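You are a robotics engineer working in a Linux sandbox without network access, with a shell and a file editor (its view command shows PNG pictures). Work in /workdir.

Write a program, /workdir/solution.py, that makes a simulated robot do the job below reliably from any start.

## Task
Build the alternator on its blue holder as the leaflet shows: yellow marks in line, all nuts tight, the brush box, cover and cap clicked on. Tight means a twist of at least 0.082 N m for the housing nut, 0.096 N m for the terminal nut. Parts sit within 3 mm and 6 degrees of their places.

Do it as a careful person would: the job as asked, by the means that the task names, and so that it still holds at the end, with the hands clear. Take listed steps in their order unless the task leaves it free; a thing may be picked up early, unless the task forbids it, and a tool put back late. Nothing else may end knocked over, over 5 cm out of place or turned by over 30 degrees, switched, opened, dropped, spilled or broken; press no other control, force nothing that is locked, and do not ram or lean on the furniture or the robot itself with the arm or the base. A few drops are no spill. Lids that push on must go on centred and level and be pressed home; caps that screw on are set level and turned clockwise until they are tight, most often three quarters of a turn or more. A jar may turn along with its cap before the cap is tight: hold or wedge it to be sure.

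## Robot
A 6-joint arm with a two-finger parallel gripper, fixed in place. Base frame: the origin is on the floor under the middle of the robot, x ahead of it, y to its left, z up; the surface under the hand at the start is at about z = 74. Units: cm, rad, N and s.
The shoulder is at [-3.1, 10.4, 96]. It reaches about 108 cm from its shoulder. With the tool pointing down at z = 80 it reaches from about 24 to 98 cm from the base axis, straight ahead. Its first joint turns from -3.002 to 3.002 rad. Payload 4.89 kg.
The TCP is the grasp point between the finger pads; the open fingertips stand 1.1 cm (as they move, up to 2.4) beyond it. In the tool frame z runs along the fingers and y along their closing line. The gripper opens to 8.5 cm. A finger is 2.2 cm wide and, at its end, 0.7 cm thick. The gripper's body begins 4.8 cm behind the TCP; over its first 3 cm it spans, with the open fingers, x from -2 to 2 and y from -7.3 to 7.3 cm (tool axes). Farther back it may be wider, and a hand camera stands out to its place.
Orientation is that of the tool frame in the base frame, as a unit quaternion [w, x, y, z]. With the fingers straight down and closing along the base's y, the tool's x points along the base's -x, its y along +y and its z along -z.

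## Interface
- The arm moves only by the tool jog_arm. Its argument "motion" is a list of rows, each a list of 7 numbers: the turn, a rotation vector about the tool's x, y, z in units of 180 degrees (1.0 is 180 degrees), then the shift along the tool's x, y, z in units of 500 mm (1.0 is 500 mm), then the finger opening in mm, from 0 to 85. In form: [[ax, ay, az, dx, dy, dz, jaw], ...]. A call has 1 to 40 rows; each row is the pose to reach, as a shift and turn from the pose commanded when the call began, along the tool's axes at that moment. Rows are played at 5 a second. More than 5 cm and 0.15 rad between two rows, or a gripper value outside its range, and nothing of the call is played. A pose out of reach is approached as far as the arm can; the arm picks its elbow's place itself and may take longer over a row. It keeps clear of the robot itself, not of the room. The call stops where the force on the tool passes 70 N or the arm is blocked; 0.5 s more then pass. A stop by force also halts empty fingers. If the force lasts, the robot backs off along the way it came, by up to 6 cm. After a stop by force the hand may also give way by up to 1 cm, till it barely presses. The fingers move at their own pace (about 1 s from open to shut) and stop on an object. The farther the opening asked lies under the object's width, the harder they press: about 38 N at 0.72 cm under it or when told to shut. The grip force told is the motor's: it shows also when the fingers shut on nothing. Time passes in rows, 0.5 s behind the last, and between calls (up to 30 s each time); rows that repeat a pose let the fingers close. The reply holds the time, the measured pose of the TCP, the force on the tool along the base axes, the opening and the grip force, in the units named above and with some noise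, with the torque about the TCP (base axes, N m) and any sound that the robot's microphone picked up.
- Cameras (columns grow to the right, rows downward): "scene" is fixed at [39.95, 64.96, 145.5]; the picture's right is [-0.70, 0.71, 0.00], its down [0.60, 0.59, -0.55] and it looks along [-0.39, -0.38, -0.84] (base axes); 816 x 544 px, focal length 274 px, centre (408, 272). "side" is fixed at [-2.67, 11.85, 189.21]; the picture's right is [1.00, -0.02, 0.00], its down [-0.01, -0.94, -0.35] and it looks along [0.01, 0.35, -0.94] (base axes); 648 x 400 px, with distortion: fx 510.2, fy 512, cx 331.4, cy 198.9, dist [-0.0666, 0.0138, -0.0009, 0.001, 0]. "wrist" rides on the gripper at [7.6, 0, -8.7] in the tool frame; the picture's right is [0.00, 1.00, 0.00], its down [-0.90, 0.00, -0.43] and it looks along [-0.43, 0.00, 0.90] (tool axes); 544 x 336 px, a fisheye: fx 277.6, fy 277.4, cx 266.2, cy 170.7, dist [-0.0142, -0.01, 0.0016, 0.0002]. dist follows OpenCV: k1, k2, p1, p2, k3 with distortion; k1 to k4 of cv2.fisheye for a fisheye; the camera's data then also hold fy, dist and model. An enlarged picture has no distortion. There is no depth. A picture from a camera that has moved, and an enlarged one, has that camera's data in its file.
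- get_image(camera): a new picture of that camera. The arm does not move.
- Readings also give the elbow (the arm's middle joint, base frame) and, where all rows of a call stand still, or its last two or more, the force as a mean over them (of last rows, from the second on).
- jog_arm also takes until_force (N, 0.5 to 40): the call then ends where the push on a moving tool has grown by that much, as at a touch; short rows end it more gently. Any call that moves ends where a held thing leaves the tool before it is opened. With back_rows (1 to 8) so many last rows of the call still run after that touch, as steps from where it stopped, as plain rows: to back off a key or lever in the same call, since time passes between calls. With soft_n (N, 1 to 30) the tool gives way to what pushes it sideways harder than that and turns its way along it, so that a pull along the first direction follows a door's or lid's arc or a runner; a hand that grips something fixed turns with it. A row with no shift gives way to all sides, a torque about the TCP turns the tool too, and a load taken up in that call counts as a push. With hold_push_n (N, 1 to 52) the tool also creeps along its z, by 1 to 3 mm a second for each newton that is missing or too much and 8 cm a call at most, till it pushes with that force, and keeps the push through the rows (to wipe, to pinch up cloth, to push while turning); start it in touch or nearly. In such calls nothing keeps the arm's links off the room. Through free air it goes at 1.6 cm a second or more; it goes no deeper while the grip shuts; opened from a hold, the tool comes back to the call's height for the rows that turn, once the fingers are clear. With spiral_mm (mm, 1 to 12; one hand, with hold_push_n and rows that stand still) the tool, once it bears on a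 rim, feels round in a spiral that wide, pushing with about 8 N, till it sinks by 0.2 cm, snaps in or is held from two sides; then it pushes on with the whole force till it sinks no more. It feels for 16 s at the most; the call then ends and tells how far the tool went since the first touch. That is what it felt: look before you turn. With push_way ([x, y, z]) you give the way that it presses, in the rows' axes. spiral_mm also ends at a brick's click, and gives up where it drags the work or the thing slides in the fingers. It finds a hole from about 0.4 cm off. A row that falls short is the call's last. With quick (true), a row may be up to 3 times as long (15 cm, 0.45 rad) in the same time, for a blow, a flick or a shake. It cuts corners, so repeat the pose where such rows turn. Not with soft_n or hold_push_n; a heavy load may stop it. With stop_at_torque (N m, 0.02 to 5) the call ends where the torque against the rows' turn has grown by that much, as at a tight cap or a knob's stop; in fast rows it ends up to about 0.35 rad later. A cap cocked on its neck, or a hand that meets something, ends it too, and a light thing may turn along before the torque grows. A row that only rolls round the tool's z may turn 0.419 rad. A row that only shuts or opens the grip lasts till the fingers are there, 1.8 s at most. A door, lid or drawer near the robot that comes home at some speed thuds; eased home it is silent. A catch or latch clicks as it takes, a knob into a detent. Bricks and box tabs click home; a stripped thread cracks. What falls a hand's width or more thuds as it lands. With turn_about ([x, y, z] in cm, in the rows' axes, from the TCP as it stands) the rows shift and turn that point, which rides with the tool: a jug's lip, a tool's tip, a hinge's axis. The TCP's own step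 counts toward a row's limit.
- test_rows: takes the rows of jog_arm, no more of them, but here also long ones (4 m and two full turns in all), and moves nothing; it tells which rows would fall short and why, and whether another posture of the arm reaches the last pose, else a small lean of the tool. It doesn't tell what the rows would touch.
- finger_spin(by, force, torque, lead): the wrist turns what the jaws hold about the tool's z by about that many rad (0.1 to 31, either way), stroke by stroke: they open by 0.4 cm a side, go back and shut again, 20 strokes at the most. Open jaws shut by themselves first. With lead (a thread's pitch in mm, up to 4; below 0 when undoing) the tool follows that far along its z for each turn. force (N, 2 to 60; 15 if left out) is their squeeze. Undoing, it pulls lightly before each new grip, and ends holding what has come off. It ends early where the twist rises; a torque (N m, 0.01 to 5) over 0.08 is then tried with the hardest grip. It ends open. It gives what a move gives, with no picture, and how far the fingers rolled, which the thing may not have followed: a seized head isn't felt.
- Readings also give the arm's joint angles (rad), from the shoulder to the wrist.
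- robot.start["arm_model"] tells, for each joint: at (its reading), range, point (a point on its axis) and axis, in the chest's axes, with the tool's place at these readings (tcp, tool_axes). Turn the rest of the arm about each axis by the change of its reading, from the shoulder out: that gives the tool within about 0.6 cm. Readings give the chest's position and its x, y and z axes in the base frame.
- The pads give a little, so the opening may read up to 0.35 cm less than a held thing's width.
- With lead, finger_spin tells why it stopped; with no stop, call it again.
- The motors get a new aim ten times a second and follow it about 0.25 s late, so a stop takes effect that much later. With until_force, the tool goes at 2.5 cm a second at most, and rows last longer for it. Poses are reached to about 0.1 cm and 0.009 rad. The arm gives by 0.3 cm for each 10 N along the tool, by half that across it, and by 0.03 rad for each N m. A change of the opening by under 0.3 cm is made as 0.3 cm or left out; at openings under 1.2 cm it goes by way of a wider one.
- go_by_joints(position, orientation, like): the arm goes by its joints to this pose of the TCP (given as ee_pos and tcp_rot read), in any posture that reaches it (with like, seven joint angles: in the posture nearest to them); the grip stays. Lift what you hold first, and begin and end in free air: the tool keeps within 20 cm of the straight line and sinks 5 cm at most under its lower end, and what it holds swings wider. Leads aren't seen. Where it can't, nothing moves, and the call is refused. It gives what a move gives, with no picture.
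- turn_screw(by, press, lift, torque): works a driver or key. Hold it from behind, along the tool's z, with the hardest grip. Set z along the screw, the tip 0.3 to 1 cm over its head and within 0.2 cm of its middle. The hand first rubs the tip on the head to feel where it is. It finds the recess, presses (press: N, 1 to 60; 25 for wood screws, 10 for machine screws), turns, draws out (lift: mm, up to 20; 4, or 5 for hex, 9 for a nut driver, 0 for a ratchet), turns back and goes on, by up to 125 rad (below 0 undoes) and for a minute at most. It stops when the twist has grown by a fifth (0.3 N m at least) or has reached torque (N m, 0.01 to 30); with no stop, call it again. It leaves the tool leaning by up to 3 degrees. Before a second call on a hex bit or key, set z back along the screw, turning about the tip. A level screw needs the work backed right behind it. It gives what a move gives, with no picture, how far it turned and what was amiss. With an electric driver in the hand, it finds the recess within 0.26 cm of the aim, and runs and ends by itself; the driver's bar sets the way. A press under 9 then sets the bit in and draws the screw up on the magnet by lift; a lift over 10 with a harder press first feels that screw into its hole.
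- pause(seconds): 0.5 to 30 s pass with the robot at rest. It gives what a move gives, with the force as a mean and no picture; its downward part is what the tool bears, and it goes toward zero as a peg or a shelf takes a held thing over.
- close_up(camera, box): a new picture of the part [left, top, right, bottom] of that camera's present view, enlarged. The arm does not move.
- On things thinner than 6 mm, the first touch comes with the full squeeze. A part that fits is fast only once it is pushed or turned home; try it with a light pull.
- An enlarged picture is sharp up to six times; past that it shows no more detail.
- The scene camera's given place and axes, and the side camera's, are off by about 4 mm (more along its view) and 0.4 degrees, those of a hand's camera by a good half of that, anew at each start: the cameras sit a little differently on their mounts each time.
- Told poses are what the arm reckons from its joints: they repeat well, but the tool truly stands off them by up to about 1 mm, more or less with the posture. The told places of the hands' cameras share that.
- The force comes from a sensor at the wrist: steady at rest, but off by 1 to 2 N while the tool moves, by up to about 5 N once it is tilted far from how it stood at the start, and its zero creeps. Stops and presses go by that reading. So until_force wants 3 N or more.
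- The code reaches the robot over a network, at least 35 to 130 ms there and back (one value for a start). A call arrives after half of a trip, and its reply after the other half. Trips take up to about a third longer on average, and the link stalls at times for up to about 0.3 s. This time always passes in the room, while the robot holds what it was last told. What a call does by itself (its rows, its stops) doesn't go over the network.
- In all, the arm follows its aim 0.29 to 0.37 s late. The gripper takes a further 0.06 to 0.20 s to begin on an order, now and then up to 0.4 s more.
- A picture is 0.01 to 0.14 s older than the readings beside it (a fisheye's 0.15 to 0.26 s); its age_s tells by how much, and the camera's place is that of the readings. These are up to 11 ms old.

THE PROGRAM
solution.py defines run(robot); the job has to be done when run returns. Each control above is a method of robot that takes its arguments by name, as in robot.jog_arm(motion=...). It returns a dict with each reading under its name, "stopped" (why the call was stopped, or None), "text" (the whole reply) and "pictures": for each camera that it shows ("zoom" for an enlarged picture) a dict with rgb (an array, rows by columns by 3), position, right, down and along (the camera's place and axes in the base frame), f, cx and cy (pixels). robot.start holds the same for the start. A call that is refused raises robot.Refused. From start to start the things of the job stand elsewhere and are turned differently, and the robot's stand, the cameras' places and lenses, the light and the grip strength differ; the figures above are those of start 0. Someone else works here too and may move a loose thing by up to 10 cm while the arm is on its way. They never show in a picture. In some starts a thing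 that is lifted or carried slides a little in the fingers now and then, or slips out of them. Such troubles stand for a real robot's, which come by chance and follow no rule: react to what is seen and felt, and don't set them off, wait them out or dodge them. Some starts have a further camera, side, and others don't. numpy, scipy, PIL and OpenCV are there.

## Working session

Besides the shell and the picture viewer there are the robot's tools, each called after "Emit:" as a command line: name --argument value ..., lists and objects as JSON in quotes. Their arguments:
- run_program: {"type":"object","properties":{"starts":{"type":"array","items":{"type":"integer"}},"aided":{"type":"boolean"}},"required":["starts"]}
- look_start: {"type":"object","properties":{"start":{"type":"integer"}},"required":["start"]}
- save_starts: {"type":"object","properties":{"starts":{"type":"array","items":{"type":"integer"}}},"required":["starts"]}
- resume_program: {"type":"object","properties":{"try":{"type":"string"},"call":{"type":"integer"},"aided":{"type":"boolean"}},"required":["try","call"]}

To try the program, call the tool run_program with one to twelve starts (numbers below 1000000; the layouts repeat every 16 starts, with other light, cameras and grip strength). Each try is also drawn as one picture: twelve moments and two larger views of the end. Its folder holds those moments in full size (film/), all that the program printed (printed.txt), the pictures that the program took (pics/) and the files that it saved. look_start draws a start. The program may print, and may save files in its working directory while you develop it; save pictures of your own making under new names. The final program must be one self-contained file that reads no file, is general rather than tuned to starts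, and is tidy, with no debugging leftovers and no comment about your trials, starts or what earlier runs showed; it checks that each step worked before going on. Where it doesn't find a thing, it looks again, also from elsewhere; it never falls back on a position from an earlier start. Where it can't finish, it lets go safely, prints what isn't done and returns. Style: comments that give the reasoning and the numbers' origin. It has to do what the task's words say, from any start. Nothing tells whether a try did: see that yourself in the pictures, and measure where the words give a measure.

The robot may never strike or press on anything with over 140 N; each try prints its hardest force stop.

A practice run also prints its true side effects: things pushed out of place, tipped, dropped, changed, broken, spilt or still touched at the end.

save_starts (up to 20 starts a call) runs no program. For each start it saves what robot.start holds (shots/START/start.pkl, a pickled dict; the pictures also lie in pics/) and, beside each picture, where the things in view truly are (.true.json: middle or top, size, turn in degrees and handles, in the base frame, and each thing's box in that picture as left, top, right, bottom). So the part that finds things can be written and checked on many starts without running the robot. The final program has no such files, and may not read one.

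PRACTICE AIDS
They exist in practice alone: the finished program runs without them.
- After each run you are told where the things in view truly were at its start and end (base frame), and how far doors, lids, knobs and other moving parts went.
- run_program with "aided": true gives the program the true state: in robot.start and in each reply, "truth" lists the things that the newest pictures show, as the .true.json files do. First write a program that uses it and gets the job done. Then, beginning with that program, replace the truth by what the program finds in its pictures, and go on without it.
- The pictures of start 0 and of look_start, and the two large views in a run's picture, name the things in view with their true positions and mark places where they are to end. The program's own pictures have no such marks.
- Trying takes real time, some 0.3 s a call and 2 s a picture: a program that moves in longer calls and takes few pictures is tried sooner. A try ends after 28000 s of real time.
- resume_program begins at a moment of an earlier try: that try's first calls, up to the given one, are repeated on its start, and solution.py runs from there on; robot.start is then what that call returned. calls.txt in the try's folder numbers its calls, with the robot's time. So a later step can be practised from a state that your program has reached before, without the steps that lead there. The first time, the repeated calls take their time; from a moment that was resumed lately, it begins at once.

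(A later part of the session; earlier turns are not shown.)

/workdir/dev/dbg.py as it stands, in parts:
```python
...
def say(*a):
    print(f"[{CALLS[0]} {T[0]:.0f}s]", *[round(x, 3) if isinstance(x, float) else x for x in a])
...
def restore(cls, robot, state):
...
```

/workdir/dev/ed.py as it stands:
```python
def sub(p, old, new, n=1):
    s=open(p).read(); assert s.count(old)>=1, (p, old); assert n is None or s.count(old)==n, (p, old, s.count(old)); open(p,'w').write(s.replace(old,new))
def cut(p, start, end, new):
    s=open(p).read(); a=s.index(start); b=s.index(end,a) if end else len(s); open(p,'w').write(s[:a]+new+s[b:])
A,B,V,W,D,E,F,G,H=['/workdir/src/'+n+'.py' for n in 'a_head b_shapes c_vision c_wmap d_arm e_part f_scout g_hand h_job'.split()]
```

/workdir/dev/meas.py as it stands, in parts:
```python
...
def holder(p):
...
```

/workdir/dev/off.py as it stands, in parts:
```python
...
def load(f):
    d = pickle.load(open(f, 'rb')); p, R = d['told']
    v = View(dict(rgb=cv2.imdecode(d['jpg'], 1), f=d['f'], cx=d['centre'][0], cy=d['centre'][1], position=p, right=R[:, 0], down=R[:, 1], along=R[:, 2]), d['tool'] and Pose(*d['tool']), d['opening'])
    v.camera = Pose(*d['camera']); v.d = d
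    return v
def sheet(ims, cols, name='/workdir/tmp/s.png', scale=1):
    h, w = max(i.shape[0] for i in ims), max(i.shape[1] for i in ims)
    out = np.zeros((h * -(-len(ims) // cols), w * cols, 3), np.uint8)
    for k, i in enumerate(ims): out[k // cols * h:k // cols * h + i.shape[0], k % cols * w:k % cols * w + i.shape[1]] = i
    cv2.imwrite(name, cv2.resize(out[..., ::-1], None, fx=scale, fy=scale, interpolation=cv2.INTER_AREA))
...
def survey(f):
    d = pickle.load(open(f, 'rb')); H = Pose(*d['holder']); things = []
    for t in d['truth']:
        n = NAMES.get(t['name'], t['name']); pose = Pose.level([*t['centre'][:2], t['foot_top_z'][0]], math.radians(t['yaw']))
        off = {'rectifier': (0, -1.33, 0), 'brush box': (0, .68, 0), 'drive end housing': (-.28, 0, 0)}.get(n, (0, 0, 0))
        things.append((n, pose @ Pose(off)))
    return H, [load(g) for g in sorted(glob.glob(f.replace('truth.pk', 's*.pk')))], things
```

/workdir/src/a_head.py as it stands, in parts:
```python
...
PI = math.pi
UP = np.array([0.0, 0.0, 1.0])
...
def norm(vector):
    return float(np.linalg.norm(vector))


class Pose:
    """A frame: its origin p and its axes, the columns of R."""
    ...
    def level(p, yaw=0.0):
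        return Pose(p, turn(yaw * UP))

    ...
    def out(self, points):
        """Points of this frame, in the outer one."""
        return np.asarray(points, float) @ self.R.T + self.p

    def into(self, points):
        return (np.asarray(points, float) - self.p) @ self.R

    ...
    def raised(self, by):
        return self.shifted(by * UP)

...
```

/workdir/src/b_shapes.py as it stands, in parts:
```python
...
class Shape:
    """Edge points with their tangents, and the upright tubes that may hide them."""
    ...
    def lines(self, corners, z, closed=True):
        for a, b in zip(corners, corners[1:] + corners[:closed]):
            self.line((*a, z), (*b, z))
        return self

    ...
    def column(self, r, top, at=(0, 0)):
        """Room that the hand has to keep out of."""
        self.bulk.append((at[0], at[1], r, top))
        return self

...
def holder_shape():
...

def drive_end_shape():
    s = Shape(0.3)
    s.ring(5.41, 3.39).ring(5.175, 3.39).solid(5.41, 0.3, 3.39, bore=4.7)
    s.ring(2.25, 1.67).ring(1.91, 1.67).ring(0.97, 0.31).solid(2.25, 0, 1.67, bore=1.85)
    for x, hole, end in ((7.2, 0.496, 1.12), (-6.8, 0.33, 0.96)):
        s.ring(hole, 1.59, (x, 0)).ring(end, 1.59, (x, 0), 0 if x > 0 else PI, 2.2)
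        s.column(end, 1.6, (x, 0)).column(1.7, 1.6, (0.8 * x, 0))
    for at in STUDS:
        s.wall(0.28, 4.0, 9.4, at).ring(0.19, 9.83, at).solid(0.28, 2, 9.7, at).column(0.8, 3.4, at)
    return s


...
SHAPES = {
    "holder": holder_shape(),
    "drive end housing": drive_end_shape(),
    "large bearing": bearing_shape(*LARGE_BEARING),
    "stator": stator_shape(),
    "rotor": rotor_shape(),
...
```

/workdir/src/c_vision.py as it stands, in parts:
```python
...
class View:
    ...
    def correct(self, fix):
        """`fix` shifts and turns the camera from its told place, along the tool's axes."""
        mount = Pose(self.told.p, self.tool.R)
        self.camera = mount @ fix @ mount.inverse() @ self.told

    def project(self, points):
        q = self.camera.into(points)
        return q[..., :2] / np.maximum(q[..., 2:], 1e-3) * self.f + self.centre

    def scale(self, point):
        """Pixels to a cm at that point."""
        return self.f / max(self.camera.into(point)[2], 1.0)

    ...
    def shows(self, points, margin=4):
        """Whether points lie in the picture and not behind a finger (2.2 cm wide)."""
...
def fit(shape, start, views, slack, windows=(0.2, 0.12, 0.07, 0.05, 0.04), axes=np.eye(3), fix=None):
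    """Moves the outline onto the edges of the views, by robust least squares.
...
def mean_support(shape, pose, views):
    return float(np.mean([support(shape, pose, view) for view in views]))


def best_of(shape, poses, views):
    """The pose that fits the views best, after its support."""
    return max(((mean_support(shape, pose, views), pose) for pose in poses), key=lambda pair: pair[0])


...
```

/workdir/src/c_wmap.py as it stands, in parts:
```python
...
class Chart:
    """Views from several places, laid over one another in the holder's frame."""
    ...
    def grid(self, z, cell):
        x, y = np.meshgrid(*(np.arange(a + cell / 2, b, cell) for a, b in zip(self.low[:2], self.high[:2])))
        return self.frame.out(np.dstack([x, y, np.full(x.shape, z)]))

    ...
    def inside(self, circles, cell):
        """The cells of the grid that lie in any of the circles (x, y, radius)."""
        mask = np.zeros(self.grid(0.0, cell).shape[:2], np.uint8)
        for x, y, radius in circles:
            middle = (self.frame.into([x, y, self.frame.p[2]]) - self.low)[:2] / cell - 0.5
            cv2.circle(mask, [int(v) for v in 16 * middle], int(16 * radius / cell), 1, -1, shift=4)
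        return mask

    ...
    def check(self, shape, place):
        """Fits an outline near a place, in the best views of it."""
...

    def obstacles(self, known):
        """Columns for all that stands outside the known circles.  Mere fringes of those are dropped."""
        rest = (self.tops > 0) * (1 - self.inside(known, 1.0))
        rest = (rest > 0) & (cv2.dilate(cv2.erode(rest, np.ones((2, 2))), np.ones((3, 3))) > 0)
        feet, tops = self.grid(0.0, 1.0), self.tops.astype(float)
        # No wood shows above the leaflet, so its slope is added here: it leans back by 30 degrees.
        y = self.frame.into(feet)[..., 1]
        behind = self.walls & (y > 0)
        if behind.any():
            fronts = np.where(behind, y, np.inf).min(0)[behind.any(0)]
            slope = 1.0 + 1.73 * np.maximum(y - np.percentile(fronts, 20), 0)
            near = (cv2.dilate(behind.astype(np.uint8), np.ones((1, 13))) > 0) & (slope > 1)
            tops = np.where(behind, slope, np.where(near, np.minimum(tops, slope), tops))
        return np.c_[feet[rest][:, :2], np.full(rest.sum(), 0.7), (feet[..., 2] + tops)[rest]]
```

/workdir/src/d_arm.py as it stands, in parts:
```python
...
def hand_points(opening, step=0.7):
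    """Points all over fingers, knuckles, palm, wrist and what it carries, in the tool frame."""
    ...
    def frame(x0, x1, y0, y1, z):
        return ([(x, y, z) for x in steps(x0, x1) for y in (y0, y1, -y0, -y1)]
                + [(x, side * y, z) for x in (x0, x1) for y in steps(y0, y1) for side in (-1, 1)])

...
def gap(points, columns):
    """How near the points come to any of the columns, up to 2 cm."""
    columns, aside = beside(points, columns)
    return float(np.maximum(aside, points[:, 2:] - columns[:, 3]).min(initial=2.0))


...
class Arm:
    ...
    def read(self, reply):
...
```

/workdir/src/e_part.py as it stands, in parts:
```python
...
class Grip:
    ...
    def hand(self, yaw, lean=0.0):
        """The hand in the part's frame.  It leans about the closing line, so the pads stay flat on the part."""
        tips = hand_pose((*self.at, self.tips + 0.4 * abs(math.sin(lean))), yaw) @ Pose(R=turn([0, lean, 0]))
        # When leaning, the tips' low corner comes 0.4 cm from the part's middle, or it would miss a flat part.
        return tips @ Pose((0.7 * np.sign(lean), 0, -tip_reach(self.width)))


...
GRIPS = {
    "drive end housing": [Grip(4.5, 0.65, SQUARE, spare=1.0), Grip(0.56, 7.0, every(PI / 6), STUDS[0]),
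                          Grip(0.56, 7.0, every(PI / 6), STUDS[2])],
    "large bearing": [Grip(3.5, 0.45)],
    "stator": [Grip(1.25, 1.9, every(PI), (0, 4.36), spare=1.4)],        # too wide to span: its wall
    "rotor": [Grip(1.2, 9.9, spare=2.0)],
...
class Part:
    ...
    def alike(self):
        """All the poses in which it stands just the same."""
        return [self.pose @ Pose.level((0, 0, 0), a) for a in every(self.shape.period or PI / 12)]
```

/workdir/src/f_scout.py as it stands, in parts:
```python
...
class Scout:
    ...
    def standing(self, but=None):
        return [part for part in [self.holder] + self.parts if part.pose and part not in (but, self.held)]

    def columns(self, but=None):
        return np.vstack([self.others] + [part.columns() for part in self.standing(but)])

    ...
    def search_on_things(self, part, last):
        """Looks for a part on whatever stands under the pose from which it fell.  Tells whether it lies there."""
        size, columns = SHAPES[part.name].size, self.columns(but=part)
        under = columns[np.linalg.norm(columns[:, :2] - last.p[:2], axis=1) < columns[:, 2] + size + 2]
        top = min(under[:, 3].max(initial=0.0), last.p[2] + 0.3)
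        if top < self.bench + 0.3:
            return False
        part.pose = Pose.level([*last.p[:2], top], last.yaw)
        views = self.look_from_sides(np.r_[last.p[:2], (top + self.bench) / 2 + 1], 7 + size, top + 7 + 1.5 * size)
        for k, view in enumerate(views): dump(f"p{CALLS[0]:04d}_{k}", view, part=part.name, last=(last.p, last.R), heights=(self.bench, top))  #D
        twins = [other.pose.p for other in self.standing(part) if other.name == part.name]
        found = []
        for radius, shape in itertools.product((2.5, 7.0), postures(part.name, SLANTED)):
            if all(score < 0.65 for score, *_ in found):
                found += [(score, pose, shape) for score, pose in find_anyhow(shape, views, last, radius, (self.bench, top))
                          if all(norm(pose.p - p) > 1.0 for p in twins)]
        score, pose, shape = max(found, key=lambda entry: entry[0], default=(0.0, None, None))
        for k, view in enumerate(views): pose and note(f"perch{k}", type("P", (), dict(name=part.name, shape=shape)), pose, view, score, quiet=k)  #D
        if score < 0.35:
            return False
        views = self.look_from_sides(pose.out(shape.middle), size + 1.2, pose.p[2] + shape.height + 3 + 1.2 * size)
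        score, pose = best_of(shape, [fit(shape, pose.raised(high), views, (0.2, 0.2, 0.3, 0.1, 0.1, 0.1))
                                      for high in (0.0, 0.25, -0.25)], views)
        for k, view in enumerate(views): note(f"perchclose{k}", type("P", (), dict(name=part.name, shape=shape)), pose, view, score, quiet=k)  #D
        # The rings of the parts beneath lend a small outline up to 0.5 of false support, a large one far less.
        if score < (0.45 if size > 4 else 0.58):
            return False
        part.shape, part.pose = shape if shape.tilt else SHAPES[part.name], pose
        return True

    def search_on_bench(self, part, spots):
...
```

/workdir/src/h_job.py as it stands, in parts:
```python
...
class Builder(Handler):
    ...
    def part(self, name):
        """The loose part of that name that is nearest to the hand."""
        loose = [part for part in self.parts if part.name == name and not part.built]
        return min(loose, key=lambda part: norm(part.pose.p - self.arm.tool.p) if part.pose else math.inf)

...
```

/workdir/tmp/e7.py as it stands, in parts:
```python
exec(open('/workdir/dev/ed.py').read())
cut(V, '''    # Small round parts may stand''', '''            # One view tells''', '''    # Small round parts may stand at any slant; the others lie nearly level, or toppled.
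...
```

View /workdir/tmp/s.png

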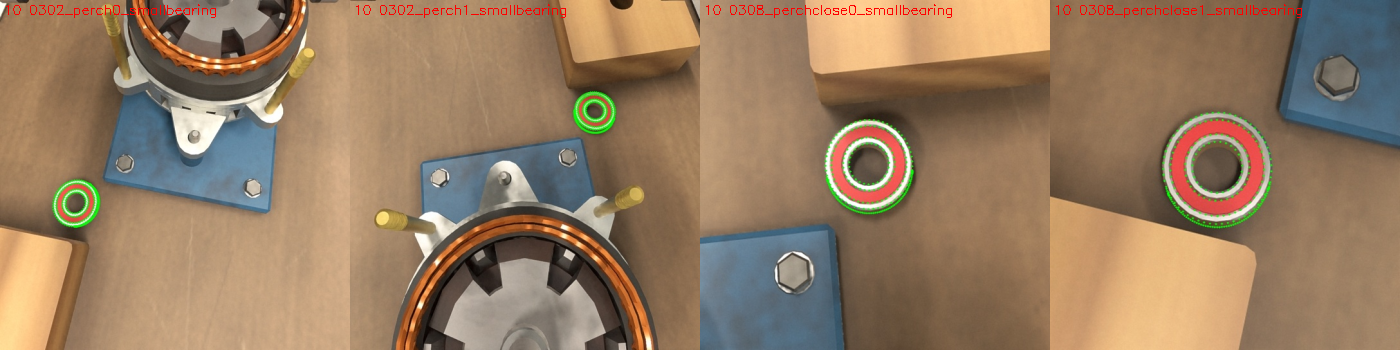

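```bash
cd /workdir && cat > tmp/v4.py <<'EOF'
exec(open('/workdir/dev/off.py').read()); exec(open('/workdir/dev/dbg.py').read())
class R:
    start=pickle.load(open('/workdir/shots/10/start.pkl','rb'))
w=restore(Builder,R,eval(open('/workdir/runs/032_start10/state_0284_rotor.txt').read()))
p=w.part('small bearing'); p.pose=Pose.level([42.275,61.53,74.03])
H=w.holder.pose; print(H.into(p.pose.p))
o=w.others; q=H.into(np.c_[o[:,:2],o[:,3]]); 
G=np.zeros((16,20),int)
for x,y,z in q:
    i,j=int(np.floor(y)-2),int(np.floor(x)+25)
    if 0<=i<16 and 0<=j<20: G[i,j]=round(z)
print(G[::-1])
grip=GRIPS[p.name][0]; pts=hand_points(round(grip.width+grip.spare,1))
own=np.vstack([x.columns() for x in w.standing(p)])
for lean in (0,0.2,-0.2,0.4,-0.4,0.6,-0.6,.8,-.8):
    print(lean,[ (round(gap((pose@grip.hand(0,lean)).out(pts),o),1),round(gap((pose@grip.hand(0,lean)).out(pts),own),1)) for pose in p.alike()[:12]])
EOF
python3 tmp/v4.py
```

```text
[-11.088   6.802  -0.034]
[[ 0  0  0  3  3  3  3  3  3  3  3  3  3  3  3  3  3  3  3  3]
 [ 0  0  0  0  7 10 14 19 24  1  1  1  1  1  1  1  1  1  1  1]
 [ 0  0  0  0  0  0  0  0  0  0  0  0  0  0  0  0  0  0  0  0]
 [ 0  0  0  0  7 10 13 13 13 11  8  6  0  0  0  0  0  0  0  0]
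 [ 0  0  0  6  7 10 13 13 13 11  8  6  0  0  0  0  0  0  0  0]
 [ 0  0  0  6  9 10 13 13 13 11  8  6  0  0  0  0  0  0  0  0]
 [ 0  0  0  6  9 11 13 13 13 11  8  6  0  0  0  0  0  0  0  0]
 [ 0  0  0  6  9 11 14 15 13 11  8  6  0  0  0  0  0  0  0  0]
 [ 0  0  0  6  9 11 14 15 13 11  8  6  0  0  0  0  0  0  0  0]
 [ 0  0  0  6  9 11 14 15 13 11  8  6  0  0  0  0  0  0  0  0]
 [ 0  0  0  6  9 11 14 15 13 11  8  6  0  0  0  0  0  0  0  0]
 [ 0  0  0  6  9 11 14 15 13 11  7  6  0  0  0  0  0  0  0  0]
 [ 0  0  0  6  8 11 14 15 11 11  7  6  0  0  0  0  0  0  0  0]
 [ 0  0  0  0  0  0  0  0  0  0  0  0  0  0  0  0  0  0  0  0]
 [ 0  0  0  0  0  0  0  0  0  0  0  0  0  0  0  0  0  0  0  0]
 [ 0  0  0  0  0  0  0  0  0  0  0  0  0  0  0  0  0  0  0  0]]
0 [(-0.7, -0.5), (-0.7, -0.6), (-0.7, -0.6), (-0.7, 0.1), (-0.7, 0.7), (-0.6, 0.5), (-0.7, 0.2), (-0.5, -0.2), (-0.7, -0.2), (-0.6, 0.1), (-0.6, -0.2), (-0.7, -0.7)]
0.2 [(-0.7, -0.5), (-0.7, -0.5), (-0.7, -0.4), (-0.7, -0.3), (-0.7, 0.0), (-0.7, 0.7), (-0.7, 0.2), (-0.7, -0.1), (-0.6, -0.0), (-0.7, -0.2), (-0.7, -0.3), (-0.6, -0.5)]
-0.2 [(-0.6, -0.5), (-0.6, -0.5), (-0.7, -0.0), (-0.6, -0.2), (-0.7, 0.3), (-0.6, -0.5), (-0.6, -1.6), (-0.6, -1.6), (-0.5, -1.6), (-0.1, -0.3), (-0.6, 0.3), (-0.6, -0.2)]
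0.4 [(-0.6, -0.5), (-0.6, -0.3), (-0.7, -0.1), (-0.7, 0.1), (-0.7, 0.2), (-0.6, 0.8), (-0.7, 0.7), (-0.7, 0.7), (-0.7, 0.5), (-0.7, 0.1), (-0.7, -0.1), (-0.7, -0.3)]
-0.4 [(-0.7, -0.5), (-0.7, -0.5), (-0.7, -0.1), (-0.6, -0.2), (-0.7, -0.5), (-0.6, -0.6), (-0.6, -3.2), (-0.6, -3.6), (-0.3, -2.8), (0.1, -0.5), (-0.4, -0.2), (-0.6, -0.3)]
0.6 [(-0.6, -0.5), (-0.7, -0.3), (-0.7, -0.0), (-0.7, 0.3), (-0.7, 0.5), (-0.7, 1.0), (-0.7, 1.6), (-0.7, 1.3), (-0.7, 0.7), (-0.7, 0.5), (-0.6, 0.2), (-0.7, -0.1)]
-0.6 [(-0.7, -0.4), (-0.7, -0.5), (-0.7, -0.2), (-0.6, -0.6), (-0.7, -0.7), (-0.6, -1.3), (-0.6, -3.3), (-0.6, -3.5), (-0.1, -3.2), (0.3, -0.9), (-0.2, -0.6), (-0.5, -0.5)]
0.8 [(-0.5, -0.5), (-0.7, -0.2), (-0.7, 0.1), (-0.7, 0.5), (-0.7, 0.8), (-0.7, 1.2), (-0.7, 1.8), (-0.7, 1.5), (-0.7, 0.9), (-0.7, 0.7), (-0.7, 0.4), (-0.7, 0.0)]
-0.8 [(-0.7, -0.4), (-0.7, -0.5), (-0.7, -0.8), (-0.7, -0.8), (-0.5, -1.1), (-0.6, -1.7), (-0.5, -4.5), (-0.4, -4.7), (0.1, -4.0), (0.6, -1.8), (-0.1, -1.1), (-0.5, -0.7)]
```

```bash
cd /workdir && cat > tmp/v5.py <<'EOF'
exec(open('/workdir/dev/off.py').read()); exec(open('/workdir/dev/dbg.py').read())
class R:
    start=pickle.load(open('/workdir/shots/10/start.pkl','rb'))
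for run in ('031_start10','030_start5','031_start9','030_start6'):
    w=restore(Builder,R,eval(open(glob.glob(f'/workdir/runs/{run}/state_*survey.txt')[0]).read()))
    H=w.holder.pose
    views=[load(f) for f in sorted(glob.glob(f'/workdir/runs/{run}/s00[12]*.pk'))]
    for v in views: v.correct(w.eye.fix)
    c=H.out([-17.4,9.4,0]); views=[v for v in views if v.shows(H.out([[-17.4+x,9.4+y,4.5] for x in (-4,4) for y in (-4,4)])).all()]
    res=[]
    for h in np.arange(4.0,5.6,0.2):
      for a in np.arange(3.2,4.4,0.1):
       for b in (a,a+0.5):
        s=Shape(0.3,PI).lines([(a,b),(-a,b),(-a,-b),(a,-b)],h)
        p=fit(s,Pose.level(c,H.yaw),views,(1,1,0.01,0,0,0.1),(0.8,0.4,0.2,0.1)); res.append((round(mean_support(s,p,views),2),round(h,1),round(a,1),round(b,1),H.into(p.p),round(p.yaw-H.yaw,2)))
    res.sort(key=lambda r:-r[0]); print(run,len(views),res[:3])
    if run=='031_start10':
        ims=[]
        for v in views[:4]:
            cc=v.project(c+4*UP); h=8*v.scale(c); ims.append(cv2.warpAffine(v.rgb,np.array([[175/h,0,175-cc[0]*175/h],[0,175/h,175-cc[1]*175/h]]),(350,350)))
        sheet(ims,4)
EOF
python3 tmp/v5.py
```

```text
031_start10 2 [(1.0, np.float64(4.6), np.float64(4.2), np.float64(4.2), array([-17.507,   9.493,   0.   ]), -0.0), (0.97, np.float64(4.4), np.float64(4.3), np.float64(4.3), array([-17.499,   9.537,  -0.   ]), -0.0), (0.91, np.float64(4.6), np.float64(4.3), np.float64(4.3), array([-17.493,   9.511,  -0.001]), -0.0)]
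030_start5 2 [(1.0, np.float64(4.4), np.float64(4.2), np.float64(4.2), array([-17.542,   9.724,   0.001]), 0.0), (0.98, np.float64(4.2), np.float64(4.3), np.float64(4.3), array([-17.508,   9.756,   0.   ]), 0.0), (0.98, np.float64(4.4), np.float64(4.3), np.float64(4.3), array([-17.518,   9.724,  -0.   ]), 0.0)]
031_start9 3 [(0.81, np.float64(4.4), np.float64(4.2), np.float64(4.2), array([-17.518,   9.751,   0.001]), 0.0), (0.8, np.float64(4.4), np.float64(4.3), np.float64(4.3), array([-17.502,   9.696,  -0.   ]), -0.0), (0.79, np.float64(4.2), np.float64(4.3), np.float64(4.3), array([-17.492,   9.823,   0.002]), -0.0)]
030_start6 2 [(1.0, np.float64(4.4), np.float64(4.2), np.float64(4.2), array([-17.521,   9.469,   0.001]), 0.0), (1.0, np.float64(4.6), np.float64(4.2), np.float64(4.2), array([-17.493,   9.447,  -0.   ]), 0.0), (0.99, np.float64(4.2), np.float64(4.3), np.float64(4.3), array([-17.535,   9.509,   0.001]), 0.0)]
```

View /workdir/tmp/s.png

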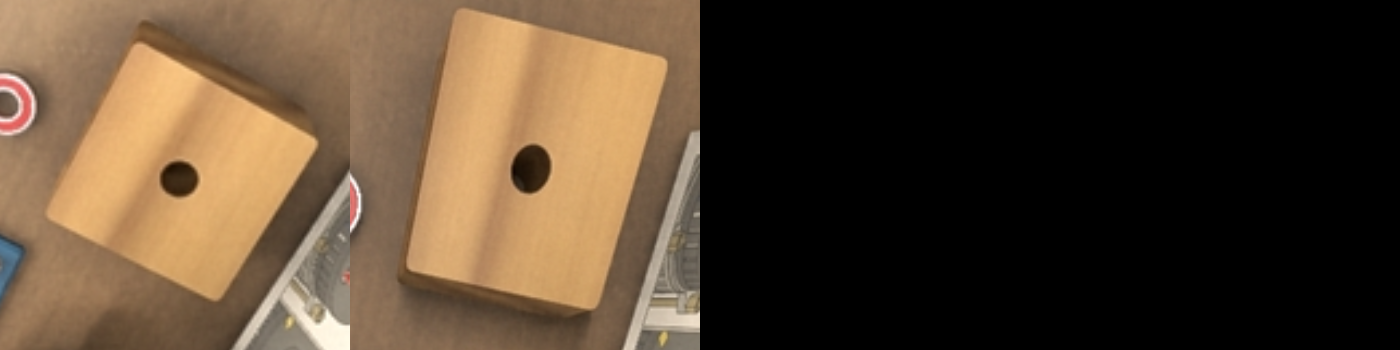

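```bash
cd /workdir && cat > tmp/e8.py <<'EOF'
exec(open('/workdir/dev/ed.py').read())
sub(B, '''def drive_end_shape():''', '''def block_shape():
    s = Shape(0.3, PI / 2).lines([(4.22, 4.22), (-4.22, 4.22), (-4.22, -4.22), (4.22, -4.22)], 4.5)
    for at in itertools.product(np.linspace(-3.7, 3.7, 10), repeat=2):
        s.column(0.6, 4.6, at)
    return s


def drive_end_shape():''')
sub(B, '''    "holder": holder_shape(),
''', '''    "holder": holder_shape(),
    "block": block_shape(),
''')
sub(W, '''    def obstacles(self, known):
        """Columns for all that stands outside the known circles.  Mere fringes of those are dropped."""
        rest = (self.tops > 0) * (1 - self.inside(known, 1.0))
''', '''    def block(self):
        """The columns of the wooden block for the rotor, if it shows.  Carving makes it thrice as tall as it is."""
        feet, bulk = self.grid(0.0, 1.0), cv2.blur(((self.tops > 3) & ~self.walls).astype(np.float32), (9, 9))
        for _ in range(8):
            place = feet[np.unravel_index(bulk.argmax(), bulk.shape)]
            score, pose = self.check(SHAPES["block"], place)
            if score > 0.55:
                say("block", self.frame.into(pose.p), score)  #D
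                return SHAPES["block"].columns(pose)
            bulk[np.linalg.norm(feet - place, axis=2) < 5] = 0
        return np.zeros((0, 4))

    def obstacles(self, known):
        """Columns for all that stands outside the known circles.  Mere fringes of those are dropped."""
        block = self.block()
        rest = (self.tops > 0) * (1 - self.inside(np.vstack([known, block[:, :3] + [0, 0, 1.2]]), 1.0))
''')
sub(W, '''        return np.c_[feet[rest][:, :2], np.full(rest.sum(), 0.7), (feet[..., 2] + tops)[rest]]''',
 '''        return np.vstack([block, np.c_[feet[rest][:, :2], np.full(rest.sum(), 0.7), (feet[..., 2] + tops)[rest]]])''')
sub(F, '''        score, pose = best_of(shape, [fit(shape, pose.raised(high), views, (0.2, 0.2, 0.3, 0.1, 0.1, 0.1))
                                      for high in (0.0, 0.25, -0.25)], views)
''', '''        shape = shape if pose.tilt > 0.7 or shape.tilt else SHAPES[part.name]
        score, pose = best_of(shape, [fit(shape, pose.raised(high), views, (0.2, 0.2, 0.3, 0.1, 0.1, 0.1))
                                      for high in (0.0, 0.25, -0.25)], views)
''')
sub(F, '''        part.shape, part.pose = shape if shape.tilt else SHAPES[part.name], pose
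        return True
''', '''        part.shape, part.pose = shape if shape.tilt else SHAPES[part.name], pose
        return True
''')
EOF
python3 tmp/e8.py; cat > tmp/v6.py <<'EOF'
exec(open('/workdir/dev/off.py').read()); exec(open('/workdir/dev/dbg.py').read())
class R:
    start=pickle.load(open('/workdir/shots/10/start.pkl','rb'))
for run in sorted(glob.glob('/workdir/runs/025*')+glob.glob('/workdir/runs/03[01]*')):
    try: w=restore(Builder,R,eval(open(glob.glob(f'{run}/state_*survey.txt')[0]).read()))
    except IndexError: continue
    views=[load(f) for f in sorted(glob.glob(f'{run}/s00[12]*.pk'))]
    for v in views: v.correct(w.eye.fix)
    t=time.time(); ch=Chart(views,w.holder.pose,w.spots,w.wood); t1=time.time(); b=ch.block(); print(run[14:],len(b),'rotor',w.holder.pose.into(w.part('rotor').pose.p),round(t1-t,1),round(time.time()-t1,1))
EOF
python3 tmp/v6.py
```

```text
Traceback (most recent call last):
  File "/workdir/tmp/v6.py", line 9, in <module>
    t=time.time(); ch=Chart(views,w.holder.pose,w.spots,w.wood); t1=time.time(); b=ch.block(); print(run[14:],len(b),'rotor',w.holder.pose.into(w.part('rotor').pose.p),round(t1-t,1),round(time.time()-t1,1))
                      ~~~~~^^^^^^^^^^^^^^^^^^^^^^^^^^^^^^^^^^^^
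  File "<string>", line 100, in __init__
  File "<string>", line 193, in carve
AttributeError: 'bool' object has no attribute 'astype'
```

```bash
cd /workdir && sed -i "s#sorted(glob.glob(f'{run}/s00\[12\]\*.pk'))#sorted(glob.glob(f'{run}/s00[12]*.pk')+glob.glob(f'{run}/s003[0-3]*.pk'))#; s#    for v in views: v.correct#    if not views: continue\n    for v in views: v.correct#" tmp/v6.py && python3 tmp/v6.py
```

```text
[49 0s] block [-17.541   9.777   0.014] 1.0
025_start0 100 rotor [-33.539  -3.494  -0.   ] 0.8 0.2
[37 0s] block [56.486 11.306  0.004] 0.625
025_start1 100 rotor [-12.084   1.915   0.002] 1.0 0.3
[45 0s] block [-17.508   9.447   0.023] 0.997
025_start2 100 rotor [-20.791 -26.595  -0.003] 1.1 0.1
025_start3 0 rotor [-14.365   7.534   0.004] 0.8 0.4
[36 0s] block [-17.496   9.524   0.022] 1.0
030_start4 100 rotor [ 5.464 -8.529  0.012] 0.7 0.2
[39 0s] block [-17.485   9.65    0.02 ] 1.0
030_start5 100 rotor [-15.878  -1.295  -0.01 ] 0.7 0.2
[39 0s] block [-17.487   9.483   0.025] 1.0
030_start6 100 rotor [-8.74   6.882  0.052] 0.8 0.4
[37 0s] block [-17.484   9.552   0.026] 1.0
030_start7 100 rotor [-4.466  6.812  0.042] 0.7 0.2
[42 0s] block [-17.506   9.477   0.027] 1.0
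031_start10 100 rotor [-4.155  9.631  0.004] 0.9 0.2
[41 0s] block [-16.631   9.268   0.024] 0.915
031_start11 100 rotor [-22.858   3.968   0.042] 0.9 0.2
[44 0s] block [-17.517   9.449   0.033] 0.956
031_start8 100 rotor [ -9.226 -10.644  -0.023] 1.0 0.3
[42 0s] block [-17.512   9.855   0.021] 0.997
031_start9 100 rotor [2.586 7.395 0.072] 0.9 0.2
```

```bash
cd /workdir; ls; wc -l src/*.py; cat tmp/v6.py; grep -n "block" src/*.py
```

```text
__pycache__
dev
old
pics
runs
shots
solution.py
src
start0
tmp
    96 src/a_head.py
   315 src/b_shapes.py
   243 src/c_vision.py
   224 src/c_wmap.py
   315 src/d_arm.py
   102 src/e_part.py
   253 src/f_scout.py
   272 src/g_hand.py
   409 src/h_job.py
  2229 total
exec(open('/workdir/dev/off.py').read()); exec(open('/workdir/dev/dbg.py').read())
class R:
    start=pickle.load(open('/workdir/shots/10/start.pkl','rb'))
for run in sorted(glob.glob('/workdir/runs/025*')+glob.glob('/workdir/runs/03[01]*')):
    try: w=restore(Builder,R,eval(open(glob.glob(f'{run}/state_*survey.txt')[0]).read()))
    except IndexError: continue
    views=[load(f) for f in sorted(glob.glob(f'{run}/s00[12]*.pk')+glob.glob(f'{run}/s003[0-3]*.pk'))]
    if not views: continue
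    for v in views: v.correct(w.eye.fix)
    t=time.time(); ch=Chart(views,w.holder.pose,w.spots,w.wood); t1=time.time(); b=ch.block(); print(run[14:],len(b),'rotor',w.holder.pose.into(w.part('rotor').pose.p),round(t1-t,1),round(time.time()-t1,1))
src/b_shapes.py:147:def block_shape():
src/b_shapes.py:251:    s.on_bench = (1.0, 1.0, 0.4, 0, 0, 0)       # in the wooden block's hole it stands 0.3 cm higher
src/b_shapes.py:280:    "block": block_shape(),
src/c_wmap.py:61:    # Wooden blocks are of a deeper colour than the bench, or brighter for their depth.
src/c_wmap.py:198:    def block(self):
src/c_wmap.py:199:        """The columns of the wooden block for the rotor, if it shows.  Carving makes it thrice as tall as it is."""
src/c_wmap.py:203:            score, pose = self.check(SHAPES["block"], place)
src/c_wmap.py:205:                say("block", self.frame.into(pose.p), score)  #D
src/c_wmap.py:206:                return SHAPES["block"].columns(pose)
src/c_wmap.py:212:        block = self.block()
src/c_wmap.py:213:        rest = (self.tops > 0) * (1 - self.inside(np.vstack([known, block[:, :3] + [0, 0, 1.2]]), 1.0))
src/c_wmap.py:224:        return np.vstack([block, np.c_[feet[rest][:, :2], np.full(rest.sum(), 0.7), (feet[..., 2] + tops)[rest]]])
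```

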